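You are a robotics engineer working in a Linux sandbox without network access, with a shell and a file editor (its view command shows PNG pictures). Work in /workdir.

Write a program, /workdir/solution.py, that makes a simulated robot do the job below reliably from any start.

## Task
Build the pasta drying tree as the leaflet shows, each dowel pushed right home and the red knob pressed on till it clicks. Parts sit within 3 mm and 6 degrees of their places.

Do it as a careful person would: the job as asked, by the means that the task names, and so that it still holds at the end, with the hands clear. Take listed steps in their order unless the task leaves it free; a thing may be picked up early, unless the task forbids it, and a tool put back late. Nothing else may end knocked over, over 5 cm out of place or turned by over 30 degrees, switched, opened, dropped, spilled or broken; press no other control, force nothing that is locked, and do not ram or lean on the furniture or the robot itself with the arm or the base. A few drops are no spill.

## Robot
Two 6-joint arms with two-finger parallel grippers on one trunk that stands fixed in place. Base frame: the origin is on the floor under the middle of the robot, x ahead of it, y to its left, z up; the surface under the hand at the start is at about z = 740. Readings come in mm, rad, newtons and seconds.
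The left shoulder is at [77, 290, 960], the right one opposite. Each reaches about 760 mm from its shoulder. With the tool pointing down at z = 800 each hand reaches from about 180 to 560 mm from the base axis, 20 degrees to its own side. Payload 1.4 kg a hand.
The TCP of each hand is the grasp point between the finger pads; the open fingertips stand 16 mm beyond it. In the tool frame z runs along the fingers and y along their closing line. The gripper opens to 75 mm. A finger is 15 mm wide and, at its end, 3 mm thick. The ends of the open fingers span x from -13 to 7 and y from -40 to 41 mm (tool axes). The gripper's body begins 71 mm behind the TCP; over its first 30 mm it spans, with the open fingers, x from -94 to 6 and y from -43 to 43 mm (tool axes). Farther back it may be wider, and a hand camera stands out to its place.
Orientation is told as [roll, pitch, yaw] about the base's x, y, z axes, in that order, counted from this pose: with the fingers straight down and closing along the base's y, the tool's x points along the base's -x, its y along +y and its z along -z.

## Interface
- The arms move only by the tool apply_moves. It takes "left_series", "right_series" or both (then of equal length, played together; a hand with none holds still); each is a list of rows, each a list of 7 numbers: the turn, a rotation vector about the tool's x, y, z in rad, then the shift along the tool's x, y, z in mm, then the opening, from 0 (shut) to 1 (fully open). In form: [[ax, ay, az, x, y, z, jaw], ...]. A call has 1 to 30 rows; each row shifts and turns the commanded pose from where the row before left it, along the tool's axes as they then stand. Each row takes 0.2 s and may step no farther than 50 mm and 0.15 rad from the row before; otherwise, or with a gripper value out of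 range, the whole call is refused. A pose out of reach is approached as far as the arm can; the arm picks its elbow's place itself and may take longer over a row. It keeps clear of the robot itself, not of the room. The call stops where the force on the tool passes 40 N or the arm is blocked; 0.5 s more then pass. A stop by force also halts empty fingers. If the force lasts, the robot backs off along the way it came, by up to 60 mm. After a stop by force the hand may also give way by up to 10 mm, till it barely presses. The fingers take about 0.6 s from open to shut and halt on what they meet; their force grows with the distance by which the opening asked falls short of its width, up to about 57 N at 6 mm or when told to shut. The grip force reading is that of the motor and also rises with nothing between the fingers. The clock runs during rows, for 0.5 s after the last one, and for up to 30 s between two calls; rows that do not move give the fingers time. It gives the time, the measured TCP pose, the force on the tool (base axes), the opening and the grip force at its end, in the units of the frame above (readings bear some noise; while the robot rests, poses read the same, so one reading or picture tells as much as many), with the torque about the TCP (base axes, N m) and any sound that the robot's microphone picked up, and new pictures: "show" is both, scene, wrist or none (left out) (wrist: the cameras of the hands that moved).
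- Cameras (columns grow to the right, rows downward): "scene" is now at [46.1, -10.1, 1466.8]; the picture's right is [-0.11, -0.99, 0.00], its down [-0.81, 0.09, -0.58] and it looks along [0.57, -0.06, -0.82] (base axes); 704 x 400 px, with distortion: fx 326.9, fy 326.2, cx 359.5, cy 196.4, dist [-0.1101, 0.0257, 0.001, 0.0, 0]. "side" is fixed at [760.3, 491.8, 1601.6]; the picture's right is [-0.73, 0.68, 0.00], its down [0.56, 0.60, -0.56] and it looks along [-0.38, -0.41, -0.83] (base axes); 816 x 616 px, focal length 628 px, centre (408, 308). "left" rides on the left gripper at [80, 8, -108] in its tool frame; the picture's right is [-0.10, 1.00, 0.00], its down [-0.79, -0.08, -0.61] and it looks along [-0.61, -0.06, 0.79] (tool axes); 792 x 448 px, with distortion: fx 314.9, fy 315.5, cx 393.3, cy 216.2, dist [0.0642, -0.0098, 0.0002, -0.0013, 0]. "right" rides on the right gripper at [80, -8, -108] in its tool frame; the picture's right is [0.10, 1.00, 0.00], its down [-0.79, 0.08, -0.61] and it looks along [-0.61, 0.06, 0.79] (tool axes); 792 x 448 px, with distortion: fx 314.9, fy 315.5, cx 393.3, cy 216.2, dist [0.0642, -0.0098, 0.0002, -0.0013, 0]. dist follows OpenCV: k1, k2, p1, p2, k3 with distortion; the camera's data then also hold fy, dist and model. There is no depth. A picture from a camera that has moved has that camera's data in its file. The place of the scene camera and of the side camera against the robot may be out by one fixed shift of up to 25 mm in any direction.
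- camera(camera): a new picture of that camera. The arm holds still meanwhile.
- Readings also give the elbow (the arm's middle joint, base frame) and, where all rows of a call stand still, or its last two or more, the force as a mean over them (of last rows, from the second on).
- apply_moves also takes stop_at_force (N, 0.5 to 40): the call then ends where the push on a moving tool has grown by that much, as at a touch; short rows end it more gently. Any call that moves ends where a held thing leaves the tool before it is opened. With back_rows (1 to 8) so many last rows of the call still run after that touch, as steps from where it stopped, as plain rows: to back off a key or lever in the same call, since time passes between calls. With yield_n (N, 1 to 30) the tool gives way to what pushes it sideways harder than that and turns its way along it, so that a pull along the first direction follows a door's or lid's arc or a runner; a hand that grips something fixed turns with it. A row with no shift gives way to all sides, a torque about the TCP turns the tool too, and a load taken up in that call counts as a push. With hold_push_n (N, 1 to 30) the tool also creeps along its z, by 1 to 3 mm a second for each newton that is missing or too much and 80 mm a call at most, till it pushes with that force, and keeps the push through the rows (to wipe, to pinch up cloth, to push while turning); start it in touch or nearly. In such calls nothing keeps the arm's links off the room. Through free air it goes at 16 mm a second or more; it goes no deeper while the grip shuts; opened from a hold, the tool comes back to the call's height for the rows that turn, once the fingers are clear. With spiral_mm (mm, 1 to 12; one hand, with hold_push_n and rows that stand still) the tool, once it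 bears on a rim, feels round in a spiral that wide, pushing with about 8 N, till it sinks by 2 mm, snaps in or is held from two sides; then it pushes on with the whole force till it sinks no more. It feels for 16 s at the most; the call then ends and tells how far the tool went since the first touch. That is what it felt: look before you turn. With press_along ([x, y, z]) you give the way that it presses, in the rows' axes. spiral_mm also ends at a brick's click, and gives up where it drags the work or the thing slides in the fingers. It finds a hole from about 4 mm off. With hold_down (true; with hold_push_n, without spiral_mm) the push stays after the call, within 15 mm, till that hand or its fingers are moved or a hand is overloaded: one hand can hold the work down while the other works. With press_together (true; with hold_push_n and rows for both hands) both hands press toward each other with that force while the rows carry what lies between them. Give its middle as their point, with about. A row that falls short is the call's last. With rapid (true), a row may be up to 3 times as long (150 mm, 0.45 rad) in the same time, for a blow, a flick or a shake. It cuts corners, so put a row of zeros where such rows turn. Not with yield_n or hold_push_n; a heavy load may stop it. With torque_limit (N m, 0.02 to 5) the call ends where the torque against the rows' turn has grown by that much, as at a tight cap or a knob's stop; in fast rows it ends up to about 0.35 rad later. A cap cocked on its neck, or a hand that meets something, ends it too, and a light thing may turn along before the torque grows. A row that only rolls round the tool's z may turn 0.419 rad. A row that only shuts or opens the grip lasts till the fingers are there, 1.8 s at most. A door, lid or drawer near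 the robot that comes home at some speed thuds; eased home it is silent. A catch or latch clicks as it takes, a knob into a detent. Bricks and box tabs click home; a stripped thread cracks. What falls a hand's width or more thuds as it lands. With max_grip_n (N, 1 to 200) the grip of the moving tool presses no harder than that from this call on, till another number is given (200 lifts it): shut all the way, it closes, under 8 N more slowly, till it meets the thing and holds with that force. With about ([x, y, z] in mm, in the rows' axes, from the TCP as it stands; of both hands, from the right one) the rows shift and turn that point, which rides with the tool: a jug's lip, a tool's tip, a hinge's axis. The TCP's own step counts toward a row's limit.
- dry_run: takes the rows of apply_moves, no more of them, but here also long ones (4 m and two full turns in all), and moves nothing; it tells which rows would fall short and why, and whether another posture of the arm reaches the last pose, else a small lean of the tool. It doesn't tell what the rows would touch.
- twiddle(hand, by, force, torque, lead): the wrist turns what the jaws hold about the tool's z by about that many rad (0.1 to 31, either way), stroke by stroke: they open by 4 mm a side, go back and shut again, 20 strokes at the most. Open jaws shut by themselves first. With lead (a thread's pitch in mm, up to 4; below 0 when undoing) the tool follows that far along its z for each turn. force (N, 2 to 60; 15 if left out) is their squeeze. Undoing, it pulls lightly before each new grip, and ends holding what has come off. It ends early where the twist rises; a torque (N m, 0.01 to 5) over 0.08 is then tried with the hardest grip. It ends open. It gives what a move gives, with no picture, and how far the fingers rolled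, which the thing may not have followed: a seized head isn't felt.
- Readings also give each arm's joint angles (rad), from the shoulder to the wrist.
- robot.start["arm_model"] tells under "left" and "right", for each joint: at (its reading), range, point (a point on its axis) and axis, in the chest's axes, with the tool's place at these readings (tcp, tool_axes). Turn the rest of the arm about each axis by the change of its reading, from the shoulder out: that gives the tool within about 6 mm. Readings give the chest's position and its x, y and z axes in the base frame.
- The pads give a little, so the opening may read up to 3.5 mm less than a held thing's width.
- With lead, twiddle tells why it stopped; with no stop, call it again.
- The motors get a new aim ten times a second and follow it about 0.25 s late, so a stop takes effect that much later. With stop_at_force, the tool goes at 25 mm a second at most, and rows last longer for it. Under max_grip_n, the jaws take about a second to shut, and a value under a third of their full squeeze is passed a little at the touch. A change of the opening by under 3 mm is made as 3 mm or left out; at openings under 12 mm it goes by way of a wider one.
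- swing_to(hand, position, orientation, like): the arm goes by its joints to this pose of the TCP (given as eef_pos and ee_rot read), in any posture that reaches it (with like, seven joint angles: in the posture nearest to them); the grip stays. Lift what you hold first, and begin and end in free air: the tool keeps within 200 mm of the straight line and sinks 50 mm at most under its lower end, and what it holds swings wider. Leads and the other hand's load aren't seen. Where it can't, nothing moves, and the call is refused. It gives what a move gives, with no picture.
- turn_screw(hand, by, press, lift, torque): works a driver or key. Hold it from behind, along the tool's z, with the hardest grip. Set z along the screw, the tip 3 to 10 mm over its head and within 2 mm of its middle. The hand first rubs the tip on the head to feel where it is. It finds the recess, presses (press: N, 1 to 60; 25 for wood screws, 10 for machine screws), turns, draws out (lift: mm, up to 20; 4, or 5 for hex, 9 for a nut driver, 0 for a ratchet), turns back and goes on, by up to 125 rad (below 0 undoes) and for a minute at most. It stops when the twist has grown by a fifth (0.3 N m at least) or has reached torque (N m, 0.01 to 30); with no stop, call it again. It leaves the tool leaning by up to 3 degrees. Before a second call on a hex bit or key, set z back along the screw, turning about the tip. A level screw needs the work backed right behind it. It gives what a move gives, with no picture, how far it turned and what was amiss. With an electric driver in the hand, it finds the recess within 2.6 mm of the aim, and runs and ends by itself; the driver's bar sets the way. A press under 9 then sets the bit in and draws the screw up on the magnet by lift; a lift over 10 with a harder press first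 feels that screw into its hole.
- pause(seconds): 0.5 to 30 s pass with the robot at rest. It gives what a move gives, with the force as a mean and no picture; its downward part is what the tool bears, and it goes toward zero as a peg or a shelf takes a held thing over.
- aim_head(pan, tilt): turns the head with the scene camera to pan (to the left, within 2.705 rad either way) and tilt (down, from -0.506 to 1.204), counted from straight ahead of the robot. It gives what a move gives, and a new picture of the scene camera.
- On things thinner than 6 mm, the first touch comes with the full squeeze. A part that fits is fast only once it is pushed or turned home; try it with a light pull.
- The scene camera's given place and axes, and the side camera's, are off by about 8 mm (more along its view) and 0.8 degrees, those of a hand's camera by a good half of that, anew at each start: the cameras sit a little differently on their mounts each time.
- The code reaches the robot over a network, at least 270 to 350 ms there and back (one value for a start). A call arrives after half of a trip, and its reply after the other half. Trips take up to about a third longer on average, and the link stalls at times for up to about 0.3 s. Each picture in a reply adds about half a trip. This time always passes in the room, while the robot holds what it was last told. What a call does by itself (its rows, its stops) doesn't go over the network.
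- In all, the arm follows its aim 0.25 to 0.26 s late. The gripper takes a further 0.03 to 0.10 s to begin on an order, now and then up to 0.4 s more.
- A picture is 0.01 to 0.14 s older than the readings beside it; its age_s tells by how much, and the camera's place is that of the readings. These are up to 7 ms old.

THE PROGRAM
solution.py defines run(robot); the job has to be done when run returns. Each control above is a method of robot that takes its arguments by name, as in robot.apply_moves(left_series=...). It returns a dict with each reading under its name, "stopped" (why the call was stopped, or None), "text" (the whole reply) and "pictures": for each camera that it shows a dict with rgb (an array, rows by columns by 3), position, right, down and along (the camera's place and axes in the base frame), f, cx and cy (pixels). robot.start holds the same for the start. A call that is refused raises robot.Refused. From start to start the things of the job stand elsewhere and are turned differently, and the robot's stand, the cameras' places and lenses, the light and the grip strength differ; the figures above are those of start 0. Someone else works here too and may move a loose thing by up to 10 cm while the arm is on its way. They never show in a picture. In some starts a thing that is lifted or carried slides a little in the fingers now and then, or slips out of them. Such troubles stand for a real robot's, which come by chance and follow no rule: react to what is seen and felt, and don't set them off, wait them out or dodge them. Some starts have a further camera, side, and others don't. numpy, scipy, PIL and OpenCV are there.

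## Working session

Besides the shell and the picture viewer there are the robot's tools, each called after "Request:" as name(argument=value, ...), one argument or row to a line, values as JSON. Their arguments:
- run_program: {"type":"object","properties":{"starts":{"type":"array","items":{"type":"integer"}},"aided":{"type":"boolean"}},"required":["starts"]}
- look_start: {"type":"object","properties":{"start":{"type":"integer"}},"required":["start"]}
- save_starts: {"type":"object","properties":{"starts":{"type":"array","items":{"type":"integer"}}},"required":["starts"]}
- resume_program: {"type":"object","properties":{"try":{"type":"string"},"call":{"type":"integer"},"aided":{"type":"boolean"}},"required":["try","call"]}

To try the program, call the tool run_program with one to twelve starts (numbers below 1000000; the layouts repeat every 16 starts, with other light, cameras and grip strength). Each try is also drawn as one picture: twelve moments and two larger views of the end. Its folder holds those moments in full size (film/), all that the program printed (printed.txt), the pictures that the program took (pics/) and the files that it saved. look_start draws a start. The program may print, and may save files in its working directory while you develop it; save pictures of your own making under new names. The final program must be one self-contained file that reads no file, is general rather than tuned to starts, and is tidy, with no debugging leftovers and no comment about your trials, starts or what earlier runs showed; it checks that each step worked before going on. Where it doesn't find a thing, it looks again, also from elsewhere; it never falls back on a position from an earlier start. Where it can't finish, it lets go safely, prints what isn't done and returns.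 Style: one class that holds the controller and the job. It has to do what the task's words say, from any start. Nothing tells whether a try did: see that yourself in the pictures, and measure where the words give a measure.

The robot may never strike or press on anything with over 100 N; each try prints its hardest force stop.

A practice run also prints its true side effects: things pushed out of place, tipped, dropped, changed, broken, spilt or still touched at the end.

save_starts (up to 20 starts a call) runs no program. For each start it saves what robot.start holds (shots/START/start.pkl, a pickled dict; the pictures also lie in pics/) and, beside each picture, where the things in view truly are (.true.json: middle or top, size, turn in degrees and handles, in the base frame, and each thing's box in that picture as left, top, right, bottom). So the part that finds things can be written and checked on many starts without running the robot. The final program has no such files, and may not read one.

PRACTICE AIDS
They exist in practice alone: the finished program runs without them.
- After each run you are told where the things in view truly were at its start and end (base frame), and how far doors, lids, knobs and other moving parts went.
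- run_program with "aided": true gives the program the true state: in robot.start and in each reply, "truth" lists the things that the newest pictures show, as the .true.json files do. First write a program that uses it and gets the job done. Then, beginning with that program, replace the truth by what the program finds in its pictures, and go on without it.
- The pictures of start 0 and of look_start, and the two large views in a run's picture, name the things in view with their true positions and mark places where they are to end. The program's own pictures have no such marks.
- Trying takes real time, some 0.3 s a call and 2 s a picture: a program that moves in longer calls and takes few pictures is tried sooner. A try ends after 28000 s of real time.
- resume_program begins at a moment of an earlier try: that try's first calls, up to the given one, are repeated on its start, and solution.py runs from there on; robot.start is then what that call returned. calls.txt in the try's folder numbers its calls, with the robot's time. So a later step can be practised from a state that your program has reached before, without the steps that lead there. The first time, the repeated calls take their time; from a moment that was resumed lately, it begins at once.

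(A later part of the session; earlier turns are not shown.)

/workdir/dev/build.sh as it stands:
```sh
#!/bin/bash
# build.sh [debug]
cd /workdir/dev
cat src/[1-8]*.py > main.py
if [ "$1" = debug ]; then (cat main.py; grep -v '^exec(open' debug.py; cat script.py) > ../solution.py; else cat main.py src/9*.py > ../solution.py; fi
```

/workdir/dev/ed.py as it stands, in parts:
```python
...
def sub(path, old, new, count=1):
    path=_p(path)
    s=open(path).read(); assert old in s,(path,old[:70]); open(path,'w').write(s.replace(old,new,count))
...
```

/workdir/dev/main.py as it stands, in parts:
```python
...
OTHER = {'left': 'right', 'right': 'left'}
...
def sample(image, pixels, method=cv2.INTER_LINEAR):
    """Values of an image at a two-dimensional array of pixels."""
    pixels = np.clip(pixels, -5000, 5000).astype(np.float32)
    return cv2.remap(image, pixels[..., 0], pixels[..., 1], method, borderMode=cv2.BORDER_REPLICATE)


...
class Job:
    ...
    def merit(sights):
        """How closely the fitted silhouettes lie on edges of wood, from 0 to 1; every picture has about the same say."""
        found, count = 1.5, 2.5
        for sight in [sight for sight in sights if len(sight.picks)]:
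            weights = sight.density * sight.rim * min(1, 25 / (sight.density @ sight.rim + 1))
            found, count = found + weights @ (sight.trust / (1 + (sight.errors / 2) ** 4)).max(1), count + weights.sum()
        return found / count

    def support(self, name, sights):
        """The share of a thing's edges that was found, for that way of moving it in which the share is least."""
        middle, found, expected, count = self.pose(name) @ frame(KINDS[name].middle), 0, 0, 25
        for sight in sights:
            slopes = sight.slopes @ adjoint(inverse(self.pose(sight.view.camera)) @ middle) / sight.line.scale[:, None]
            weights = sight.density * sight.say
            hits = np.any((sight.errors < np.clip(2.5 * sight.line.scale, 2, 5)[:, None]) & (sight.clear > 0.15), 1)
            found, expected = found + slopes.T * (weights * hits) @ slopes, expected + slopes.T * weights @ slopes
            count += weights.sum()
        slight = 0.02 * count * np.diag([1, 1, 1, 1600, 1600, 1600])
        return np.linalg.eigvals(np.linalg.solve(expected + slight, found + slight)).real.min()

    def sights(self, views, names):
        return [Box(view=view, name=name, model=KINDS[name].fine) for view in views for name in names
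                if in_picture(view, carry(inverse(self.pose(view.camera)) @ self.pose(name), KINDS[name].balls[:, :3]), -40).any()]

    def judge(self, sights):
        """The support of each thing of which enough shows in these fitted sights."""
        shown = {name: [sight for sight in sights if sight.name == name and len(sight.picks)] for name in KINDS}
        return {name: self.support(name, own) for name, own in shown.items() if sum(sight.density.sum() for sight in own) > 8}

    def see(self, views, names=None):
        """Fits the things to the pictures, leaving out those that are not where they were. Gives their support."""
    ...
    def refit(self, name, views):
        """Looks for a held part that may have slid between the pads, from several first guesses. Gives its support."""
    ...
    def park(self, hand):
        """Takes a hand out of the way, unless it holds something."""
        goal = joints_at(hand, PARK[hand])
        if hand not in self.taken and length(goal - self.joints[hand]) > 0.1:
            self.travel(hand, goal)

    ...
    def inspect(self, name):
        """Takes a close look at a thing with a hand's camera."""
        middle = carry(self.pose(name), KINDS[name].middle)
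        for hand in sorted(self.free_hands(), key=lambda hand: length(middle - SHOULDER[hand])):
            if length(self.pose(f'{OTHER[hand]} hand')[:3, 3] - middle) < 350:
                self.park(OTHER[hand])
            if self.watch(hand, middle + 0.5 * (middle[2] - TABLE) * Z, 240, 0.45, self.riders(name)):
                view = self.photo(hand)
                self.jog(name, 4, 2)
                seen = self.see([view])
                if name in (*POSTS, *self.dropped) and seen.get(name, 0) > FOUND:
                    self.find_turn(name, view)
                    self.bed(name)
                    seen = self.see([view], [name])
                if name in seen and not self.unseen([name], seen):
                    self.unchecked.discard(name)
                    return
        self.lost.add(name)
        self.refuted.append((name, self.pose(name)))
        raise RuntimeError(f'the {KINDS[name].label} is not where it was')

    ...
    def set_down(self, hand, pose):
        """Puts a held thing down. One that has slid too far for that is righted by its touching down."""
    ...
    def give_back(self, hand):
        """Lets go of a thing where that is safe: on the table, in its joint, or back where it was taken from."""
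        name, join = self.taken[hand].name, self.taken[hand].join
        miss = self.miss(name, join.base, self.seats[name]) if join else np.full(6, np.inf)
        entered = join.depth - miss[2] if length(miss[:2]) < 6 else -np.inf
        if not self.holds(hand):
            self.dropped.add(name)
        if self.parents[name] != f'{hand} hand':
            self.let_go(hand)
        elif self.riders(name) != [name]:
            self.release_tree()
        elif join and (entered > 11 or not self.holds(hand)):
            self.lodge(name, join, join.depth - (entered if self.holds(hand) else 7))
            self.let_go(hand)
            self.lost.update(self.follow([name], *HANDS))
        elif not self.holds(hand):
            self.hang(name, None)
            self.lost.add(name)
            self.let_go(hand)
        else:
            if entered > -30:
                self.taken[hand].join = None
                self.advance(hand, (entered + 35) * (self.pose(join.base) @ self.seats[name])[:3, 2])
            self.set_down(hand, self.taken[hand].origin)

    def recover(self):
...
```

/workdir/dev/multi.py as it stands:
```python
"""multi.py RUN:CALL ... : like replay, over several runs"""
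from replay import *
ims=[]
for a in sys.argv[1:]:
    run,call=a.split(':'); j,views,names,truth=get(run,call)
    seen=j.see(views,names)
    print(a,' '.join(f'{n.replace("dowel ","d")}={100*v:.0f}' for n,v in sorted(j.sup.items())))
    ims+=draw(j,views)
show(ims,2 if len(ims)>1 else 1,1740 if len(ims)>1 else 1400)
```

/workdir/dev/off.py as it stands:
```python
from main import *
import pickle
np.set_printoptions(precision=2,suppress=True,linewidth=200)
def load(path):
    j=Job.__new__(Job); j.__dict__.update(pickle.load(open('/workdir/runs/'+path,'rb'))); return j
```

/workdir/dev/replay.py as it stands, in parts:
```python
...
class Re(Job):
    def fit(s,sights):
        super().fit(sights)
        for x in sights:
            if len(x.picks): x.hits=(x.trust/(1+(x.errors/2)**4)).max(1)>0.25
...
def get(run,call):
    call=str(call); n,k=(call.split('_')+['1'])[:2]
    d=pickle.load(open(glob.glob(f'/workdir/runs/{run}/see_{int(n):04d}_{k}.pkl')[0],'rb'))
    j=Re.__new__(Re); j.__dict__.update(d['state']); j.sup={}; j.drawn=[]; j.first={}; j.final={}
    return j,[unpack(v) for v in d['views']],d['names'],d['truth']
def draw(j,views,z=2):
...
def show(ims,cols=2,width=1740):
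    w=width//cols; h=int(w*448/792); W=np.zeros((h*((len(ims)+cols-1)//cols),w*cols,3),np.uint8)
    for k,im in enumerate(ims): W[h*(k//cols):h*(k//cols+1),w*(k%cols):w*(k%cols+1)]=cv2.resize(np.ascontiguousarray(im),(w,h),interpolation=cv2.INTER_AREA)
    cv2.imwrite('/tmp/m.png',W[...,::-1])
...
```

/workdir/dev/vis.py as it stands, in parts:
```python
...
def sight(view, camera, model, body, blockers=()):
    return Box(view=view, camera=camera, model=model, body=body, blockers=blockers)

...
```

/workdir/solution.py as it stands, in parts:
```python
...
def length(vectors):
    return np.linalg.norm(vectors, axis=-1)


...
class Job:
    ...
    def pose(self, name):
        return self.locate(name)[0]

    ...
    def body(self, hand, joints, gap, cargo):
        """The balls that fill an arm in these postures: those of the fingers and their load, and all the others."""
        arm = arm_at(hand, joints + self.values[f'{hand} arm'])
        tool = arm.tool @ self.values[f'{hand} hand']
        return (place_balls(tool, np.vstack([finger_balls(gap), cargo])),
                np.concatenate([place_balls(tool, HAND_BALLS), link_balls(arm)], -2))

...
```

```bash
cd /workdir/dev; ./build.sh; cp solution_v5.py ../solution.py; ls ../runs/041_start4/state_* ; sed -n 144,160p ../runs/041_start4/notes.txt | cut -c1-220; cat > /tmp/a.py <<'E'
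from off import *
import glob
for f in sorted(glob.glob('/workdir/runs/041_start4/state_*.pkl'))[-11:]:
    j=load(f.split('runs/')[1])
    L=np.concatenate(j.body('left',j.joints['left'],j.gap['left'],np.zeros((0,4))))
    R=np.concatenate(j.body('right',j.joints['right'],j.gap['right'],np.zeros((0,4))))
    D=length(L[:,None,:3]-R[None,:,:3])-L[:,None,3]-R[None,:,3]
    a,b=np.unravel_index(D.argmin(),D.shape)
    print(f[-14:],j.pose('left hand')[:3,3],j.pose('right hand')[:3,3],D.min().round(),a,b,len(L),j.joints['left'],j.joints['right'])
E
PYTHONPATH=. python3 /tmp/a.py; ls ../runs/041_start4/film | head -20
```

```text
../runs/041_start4/state_0000.pkl
../runs/041_start4/state_0010.pkl
../runs/041_start4/state_0028.pkl
../runs/041_start4/state_0037.pkl
../runs/041_start4/state_0095.pkl
../runs/041_start4/state_0128.pkl
../runs/041_start4/state_0161.pkl
../runs/041_start4/state_0197.pkl
../runs/041_start4/state_0200.pkl
../runs/041_start4/state_0202.pkl
../runs/041_start4/state_0204.pkl
../runs/041_start4/state_0205.pkl
../runs/041_start4/state_0208.pkl
../runs/041_start4/state_0211.pkl
../runs/041_start4/state_0213.pkl
../runs/041_start4/state_0215.pkl
[179 395s] GRIP cross right p10 [-0. 59. 23.] cost 2.3
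[182 408s] see r cross=100 d8=100 foot=98  2.4s
[184 411s] see r cross=100 foot=99  1.2s
[188 418s] miss right hand [-0.6  1.1 -1.7] [-0.  -0.2  0.1]
[189 419s] gap 49.7
[192 423s] see r foot=100  0.6s
[192 423s] refit cross 1.00 merit 88 0.2s
[197 434s] see lr d3=97 d5=95 d6=97 drilled=90 foot=94 plain=94  1.0s
[197 434s] refit cross 0.41 merit 78 78 78 78 78 78 78 77 8.8s
[197 434s] FAIL the cross bar RuntimeError('the cross bar is not where it was') confirm:1411 < check_load:1492 < mount:1744 < add_part:1875
[197 434s] CHECKPOINT failed
[198 441s] miss cross [ 2.   0.5 75.8] [-0.  -0.1 -0.1]
[200 446s] TEXT ['right hand out of reach, approached as far as the arm can: row 5 (row 5: the arm would meet the other arm; short by 13.0 mm and 0.035 rad)']
[200 446s] FAIL the cross bar RuntimeError('the robot cut a move short') send:1196 < travel:1219 < travel:2132 < set_down:1534 < give_back:1906 < recover:1913 < <lambda>:2056
[200 446s] CHECKPOINT failed
[202 449s] TEXT ['left hand out of reach, approached as far as the arm can: row 1 (row 1: the arm would meet the other arm; short by 4.0 mm and 0.0 rad)']
[202 449s] FAIL the cross bar RuntimeError('the robot cut a move short') send:1196 < slide:1226 < withdraw:1282 < recover:1914 < <lambda>:2056
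00_0s.png
01_16s.png
02_57s.png
03_77s.png
04_106s.png
05_138s.png
06_185s.png
07_225s.png
08_269s.png
09_320s.png
10_388s.png
11_473s.pngTraceback (most recent call last):
  File "/tmp/a.py", line 1, in <module>
    from off import *
  File "/workdir/dev/off.py", line 1, in <module>
    from main import *
  File "/workdir/dev/main.py", line 11, in <module>
    import cv2
ModuleNotFoundError: No module named 'cv2'
```

```bash
cd /workdir/dev; which -a python python3; python -c "import cv2; print(cv2.__version__)"; cat fk.sh; echo $PYTHONPATH
```

```text
/bin/python
/bin/python3
4.12.0
#!/bin/bash
export OMP_NUM_THREADS=1 OPENBLAS_NUM_THREADS=1
echo "$@" | tr ' ' '\n' | xargs -P2 -n1 timeout 280 python3 fake.py | grep -v '^Not done' | sort -n
```

```bash
cd /workdir/dev; cp /tmp/a.py t5.py; python3 t5.py; python3 multi.py 041_start4:197
```

```text
state_0128.pkl [ 198.3  480.4 1000. ] [384.81 -71.76 846.8 ] 401.0 29 18 38 [ 0.91 -0.18  1.9   1.23 -0.    0.01] [ 0.59  0.19  2.3  -0.19 -0.09 -0.04]
state_0161.pkl [217.   472.39 999.46] [294.18 -23.26 843.64] 314.0 29 35 38 [ 0.91 -0.18  1.89  1.23 -0.    0.01] [ 0.87  0.63  1.52  0.93 -0.07  0.09]
state_0197.pkl [324.93  15.72 873.11] [ 369.87 -113.22  841.25] 63.0 3 14 38 [-0.78  0.1   2.42 -0.2  -0.06 -0.02] [ 0.6   0.76  1.35  1.1  -0.01 -0.06]
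state_0200.pkl [323.52  17.03 871.59] [277.54 -97.05 826.17] -3.0 5 21 38 [-0.78  0.1   2.42 -0.19 -0.06 -0.02] [ 0.74  0.53  1.8   0.85 -0.11  0.07]
state_0202.pkl [323.03  17.35 871.08] [277.44 -97.05 826.27] -3.0 5 21 38 [-0.78  0.1   2.43 -0.2  -0.05 -0.02] [ 0.74  0.53  1.8   0.85 -0.11  0.07]
state_0204.pkl [295.43  44.69 905.46] [264.52 -67.8  819.55] -4.0 0 21 38 [-0.79 -0.16  2.5  -0.02 -0.06 -0.02] [ 0.84  0.59  1.73  0.87 -0.09  0.11]
state_0205.pkl [295.34  44.79 905.46] [264.6  -67.79 819.73] -4.0 0 21 38 [-0.79 -0.16  2.5  -0.02 -0.06 -0.02] [ 0.84  0.59  1.72  0.87 -0.09  0.1 ]
state_0208.pkl [267.16  73.76 938.62] [257.01 -53.77 815.21] 28.0 0 21 38 [-0.79 -0.4   2.51  0.22 -0.06 -0.02] [ 0.9   0.63  1.69  0.89 -0.08  0.12]
state_0211.pkl [269.01  71.91 993.6 ] [253.28 -49.12 810.53] 23.0 8 36 38 [-0.79 -0.44  2.31  0.45 -0.06 -0.02] [ 0.92  0.65  1.68  0.88 -0.07  0.13]
state_0213.pkl [269.11  71.9  993.8 ] [252.38 -50.92 808.56] 23.0 8 36 38 [-0.79 -0.44  2.31  0.45 -0.05 -0.02] [ 0.92  0.65  1.69  0.87 -0.06  0.14]
state_0215.pkl [269.21  71.8  993.9 ] [250.13 -52.47 809.18] 22.0 8 36 38 [-0.79 -0.44  2.31  0.45 -0.05 -0.02] [ 0.92  0.64  1.7   0.87 -0.06  0.14]
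041_start4:197 d3=99 d5=95 d6=97 drilled=90 foot=94 plain=96
```

View /workdir/runs/041_start4/film/11_473s.png

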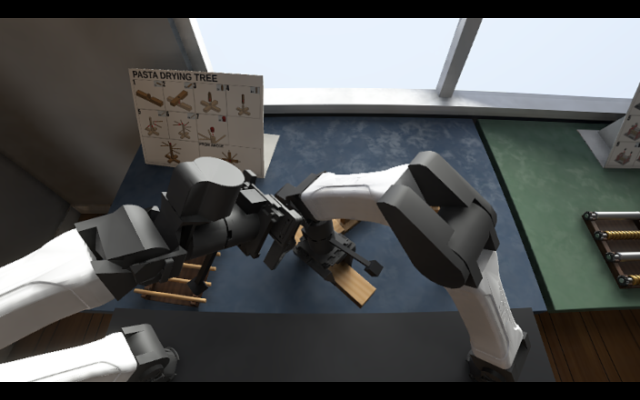

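```bash
cd /workdir/dev; cat > t5.py <<'E'
from replay import *
j,views,names,truth=get('041_start4','197')
j.see(views,names)
print(j.refit('cross',views))
j.final={}
s=j.sights(views,['cross']); j.fit(s); print(j.merit(s), j.judge(s))
show(draw(j,views))
E
python3 t5.py
```

```text
0.40671583194860494
0.7779977766095196 {'cross': np.float64(0.40671583194860494)}
```

View /tmp/m.png

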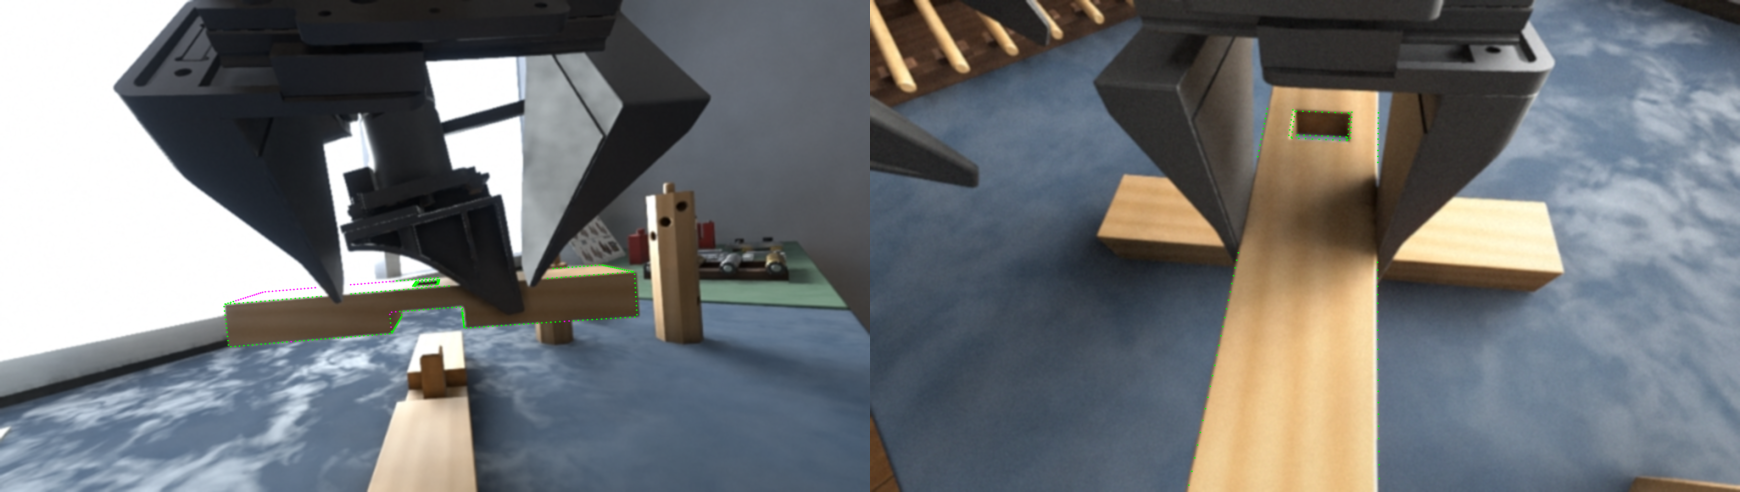

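```bash
cd /workdir/dev; cat ed.py; python3 - <<'E'
from ed import *
sub('50',"""            weights = sight.density * sight.say
            hits""","""            glare = sample(sight.view.image, sight.line.pixels[None])[0].min(-1) > 240
            weights = sight.density * sight.say * np.where(glare, 0.2, 1)
            hits""")
sub('85',"""            self.set_down(hand, self.taken[hand].origin)
""","""            self.park(OTHER[hand])
            self.set_down(hand, self.taken[hand].origin)
""")
E
cat src/[1-8]*.py > main.py; python3 t5.py; cat ../runs/041_start1/printed.txt; grep -nE "FAIL|DROP|LYING|INSPECTED|TEXT" ../runs/041_start1/notes.txt | cut -c1-260 | tail -22; ls ../runs/041_start1/see_* | tail -40 | xargs -n1 basename | tr '\n' ' '
```

```text
import glob
def _p(path):
    return (glob.glob(f'/workdir/dev/src/{path}*.py') or ['/workdir/dev/'+path])[0]
def sub(path, old, new, count=1):
    path=_p(path)
    s=open(path).read(); assert old in s,(path,old[:70]); open(path,'w').write(s.replace(old,new,count))
def between(path, a, b, new):
    path=_p(path)
    s=open(path).read(); i=s.index(a); j=s.index(b,i) if b else len(s); open(path,'w').write(s[:i]+new+s[j:])
0.766178390247954
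0.7800155719814432 {'cross': np.float64(0.7651878419338324)}
Trouble with shake: test drop
Trouble with the foot bar: test drop
Trouble with the cross bar: test drop
Trouble with the plain post: the plain post has slipped out
Trouble with the plain post: the plain post is not where it was
Trouble with the plain post: the plain post is not where it was
Trouble with the plain post: the plain post is not where it was
Trouble with the plain post: the plain post is not where it was
Trouble with the plain post: the plain post is not where it was
Not done: the plain post, the drilled post, the knob.
91:[109 225s] LYING [] [('foot', array([399., -63., 755.]), array([ 0., -0.,  1.])), ('cross', array([ 471., -222.,  755.]), array([-0., -0.,  1.])), ('knob', array([ 441., -382.,  760.]), array([ 0., -0.,  1.]))] []
94:[112 232s] INSPECTED cross [ 472. -221.  755.] [ 0. -0.  1.] -81 [([468.0, -222.0, 755.0], -64.0, 0)]
97:[114 236s] INSPECTED knob [ 440. -382.  760.] [ 0. -0.  1.] -18 [([438.0, -382.0, 758.0], 167.0, 0)]
100:[116 241s] INSPECTED foot [398. -62. 755.] [-0. -0.  1.] -114 [([396.0, -64.0, 768.0], 1.0, 0)]
151:[171 353s] FAIL the plain post RuntimeError('the plain post has slipped out') check_load:1490 < mount:1744 < add_part:1875
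158:[179 374s] LYING [] [('foot', array([395., -53., 755.]), array([0., 0., 1.])), ('plain', array([ 151., -571.,  760.]), array([-0.03,  1.  ,  0.  ])), ('knob', array([ 441., -383.,  760.]), array([ 0., -0.,  1.]))] []
161:[182 381s] INSPECTED knob [ 440. -383.  760.] [ 0. -0.  1.] -5 [([438.0, -382.0, 758.0], 167.0, 0)]
164:[189 404s] FAIL the plain post RuntimeError('the plain post is not where it was') inspect:1371 < inspect:2135 < recover:1918 < <lambda>:2056
168:[192 416s] LYING [('plain post', [392.0, -155.0, 790.0], 179.0, 90)] [('foot', array([395., -53., 755.]), array([0., 0., 1.])), ('plain', array([ 151., -571.,  760.]), array([ 0.03, -1.  , -0.  ])), ('knob', array([ 440., -383.,  760.]), array([0., 0., 1.]
171:[195 424s] INSPECTED knob [ 440. -383.  760.] [ 0. -0.  1.] -18 [([438.0, -382.0, 758.0], 167.0, 0)]
174:[202 446s] FAIL the plain post RuntimeError('the plain post is not where it was') inspect:1371 < inspect:2135 < recover:1918 < <lambda>:2056
178:[205 459s] LYING [('plain post', [392.0, -155.0, 790.0], 179.0, 90)] [('foot', array([395., -53., 755.]), array([0., 0., 1.])), ('plain', array([ 151., -571.,  760.]), array([-0.03,  1.  ,  0.  ])), ('knob', array([ 440., -383.,  760.]), array([0., 0., 1.]
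181:[208 466s] INSPECTED knob [ 440. -383.  760.] [ 0. -0.  1.] -6 [([438.0, -382.0, 758.0], 167.0, 0)]
184:[215 488s] FAIL the plain post RuntimeError('the plain post is not where it was') inspect:1371 < inspect:2135 < recover:1918 < <lambda>:2056
188:[218 501s] LYING [('plain post', [392.0, -155.0, 790.0], 179.0, 90)] [('foot', array([395., -53., 755.]), array([0., 0., 1.])), ('plain', array([ 151., -571.,  760.]), array([ 0.03, -1.  , -0.  ])), ('knob', array([ 440., -383.,  760.]), array([0., 0., 1.]
191:[221 508s] INSPECTED knob [ 440. -383.  760.] [ 0. -0.  1.] -13 [([438.0, -382.0, 758.0], 167.0, 0)]
194:[228 531s] FAIL the plain post RuntimeError('the plain post is not where it was') inspect:1371 < inspect:2135 < recover:1918 < <lambda>:2056
198:[231 544s] LYING [('plain post', [392.0, -155.0, 790.0], 179.0, 90)] [('foot', array([394., -53., 755.]), array([0., 0., 1.])), ('plain', array([296., 360., 770.]), array([-0.01,  1.  ,  0.09])), ('knob', array([ 440., -383.,  760.]), array([0., 0., 1.]))]
201:[234 551s] INSPECTED knob [ 440. -383.  760.] [ 0. -0.  1.] -8 [([438.0, -382.0, 758.0], 167.0, 0)]
204:[236 555s] INSPECTED plain [290. 354. 784.] [0.01 1.   0.01] 89 [([392.0, -155.0, 790.0], 179.0, 90)]
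207:[238 564s] INSPECTED foot [396. -53. 755.] [0. 0. 1.] 37 [([392.0, -54.0, 768.0], -2.0, 0)]
212:[242 577s] FAIL the plain post RuntimeError('the plain post is not where it was') confirm:1411 < take_hold:1469 < take_hold:2066 < pick_up:1508 < fetch:1621 < bring:1730 < mount:1740
see_0162_1.pkl see_0164_1.pkl see_0169_1.pkl see_0176_1.pkl see_0176_2.pkl see_0179_1.pkl see_0179_2.pkl see_0182_1.pkl see_0182_2.pkl see_0185_1.pkl see_0189_1.pkl see_0192_1.pkl see_0192_2.pkl see_0195_1.pkl see_0195_2.pkl see_0198_1.pkl see_0202_1.pkl see_0205_1.pkl see_0205_2.pkl see_0208_1.pkl see_0208_2.pkl see_0211_1.pkl see_0215_1.pkl see_0218_1.pkl see_0218_2.pkl see_0221_1.pkl see_0221_2.pkl see_0224_1.pkl see_0228_1.pkl see_0231_1.pkl see_0231_2.pkl see_0234_1.pkl see_0234_2.pkl see_0236_1.pkl see_0236_2.pkl see_0238_1.pkl see_0238_2.pkl see_0239_1.pkl see_0242_1.pkl see_0242_2.pkl 
```

```bash
cd /workdir/dev; ls ../runs/041_start1/see_01[5-7]*; cat > t5.py <<'E'
from replay import *
ims=[]
for run,c in (('041_start1','176'),):
    j,views,names,truth=get(run,c)
    v=views[0]; print(v.camera)
    ims.append(cv2.resize(np.clip(v.image,0,255).astype(np.uint8)[60:330,150:600],None,fx=3,fy=3,interpolation=cv2.INTER_CUBIC))
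cv2.imwrite('/tmp/m.png',ims[0][...,::-1])
E
python3 t5.py; grep -E "FAIL|LYING" ../runs/040_start2/notes.txt | cut -c1-250 | tail -5
```

```text
../runs/041_start1/see_0155_1.pkl
../runs/041_start1/see_0156_1.pkl
../runs/041_start1/see_0159_1.pkl
../runs/041_start1/see_0159_2.pkl
../runs/041_start1/see_0162_1.pkl
../runs/041_start1/see_0164_1.pkl
../runs/041_start1/see_0169_1.pkl
../runs/041_start1/see_0176_1.pkl
../runs/041_start1/see_0176_2.pkl
../runs/041_start1/see_0179_1.pkl
../runs/041_start1/see_0179_2.pkl
left
[226 487s] LYING [] [] []
[231 504s] LYING [] [] []
[237 520s] FAIL the drilled post RuntimeError('the drilled post is not where it was') confirm:1392 < take_hold:1450 < take_hold:2045 < pick_up:1489 < fetch:1600 < bring:1709 < mount:1719
[239 530s] LYING [] [] []
[248 558s] FAIL the drilled post RuntimeError('the drilled post is not where it was') confirm:1392 < take_hold:1450 < take_hold:2045 < pick_up:1489 < fetch:1600 < bring:1709 < mount:1719
```

View /tmp/m.png

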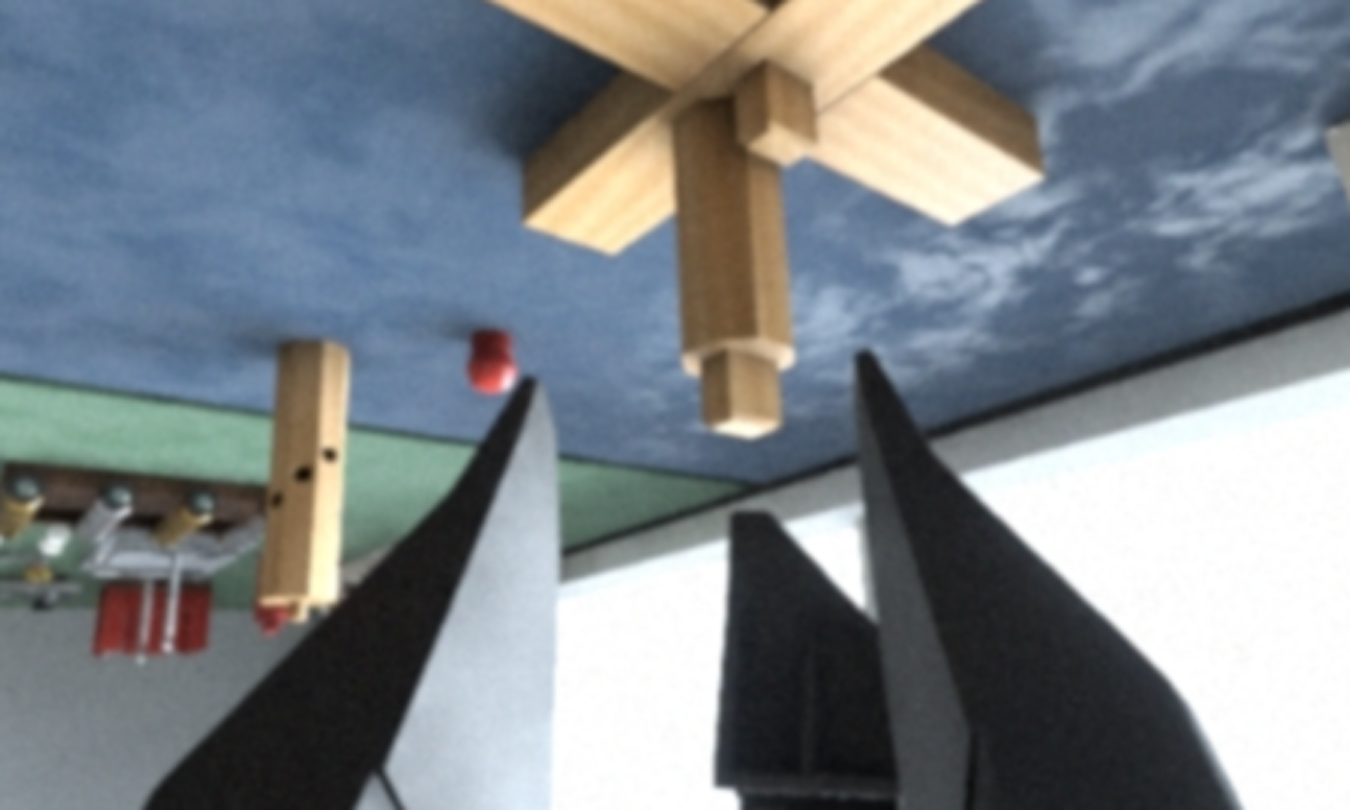

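```bash
cd /workdir/dev; sed -n '/171 353s/,/182 381s/p' ../runs/041_start1/notes.txt | cut -c1-200; sed -n '171,180p' ../runs/041_start1/calls.txt | cut -c1-200; cat > t5.py <<'E'
from replay import *
ims=[]
for run,c in (('041_start1','176'),('041_start1','179'),('041_start1','182'),('041_start1','192')):
    j,views,names,truth=get(run,c)
    print(c,[(t['centre'],t['tilt']) for t in truth if t['name']=='plain post'])
    for v in views:
        im=np.clip(v.image,0,255).astype(np.uint8)
        ims.append(im[60:330,130:610] if v.camera=='scene' else im[::-1,::-1])
show(ims)
E
python3 t5.py
```

```text
[171 353s] FAIL the plain post RuntimeError('the plain post has slipped out') check_load:1490 < mount:1744 < add_part:1875
[171 353s] CHECKPOINT failed
[172 355s] miss plain [ 0.5 14.1 58.7] [ 3.  -0.7 -0.3]
[176 358s] see lr cross=33 d1=79 d5=96 d6=99 d7=97 drilled=89 foot=35 knob=97 plain=33 MISSED foot cross plain 4.9s
[176 358s] see lr cross=88 foot=93 plain=38 MISSED plain 1.0s
[179 374s] see s cross=92 d1=100 d2=100 d3=100 d4=100 d5=100 d6=100 d7=98 d8=100 drilled=89 foot=95 knob=88  0.7s
[179 374s] see s   0.3s
[179 374s] LYING [] [('foot', array([395., -53., 755.]), array([0., 0., 1.])), ('plain', array([ 151., -571.,  760.]), array([-0.03,  1.  ,  0.  ])), ('knob', array([ 441., -383.,  760.]), array([ 0.,
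[182 381s] see r drilled=90 knob=100  1.0s
171 353.1 s apply_moves
172 354.9 s apply_moves
173 356.4 s apply_moves
174 358.5 s apply_moves
175 358.8 s camera
176 359.4 s camera
177 367.3 s apply_moves
178 372.8 s apply_moves
179 374.2 s aim_head
180 379.5 s apply_moves
176 [([394.0, -84.0, 830.0], 0)]
179 [([394.0, -84.0, 830.0], 0)]
182 [([394.0, -84.0, 830.0], 0)]
192 [([392.0, -155.0, 790.0], 90)]
```

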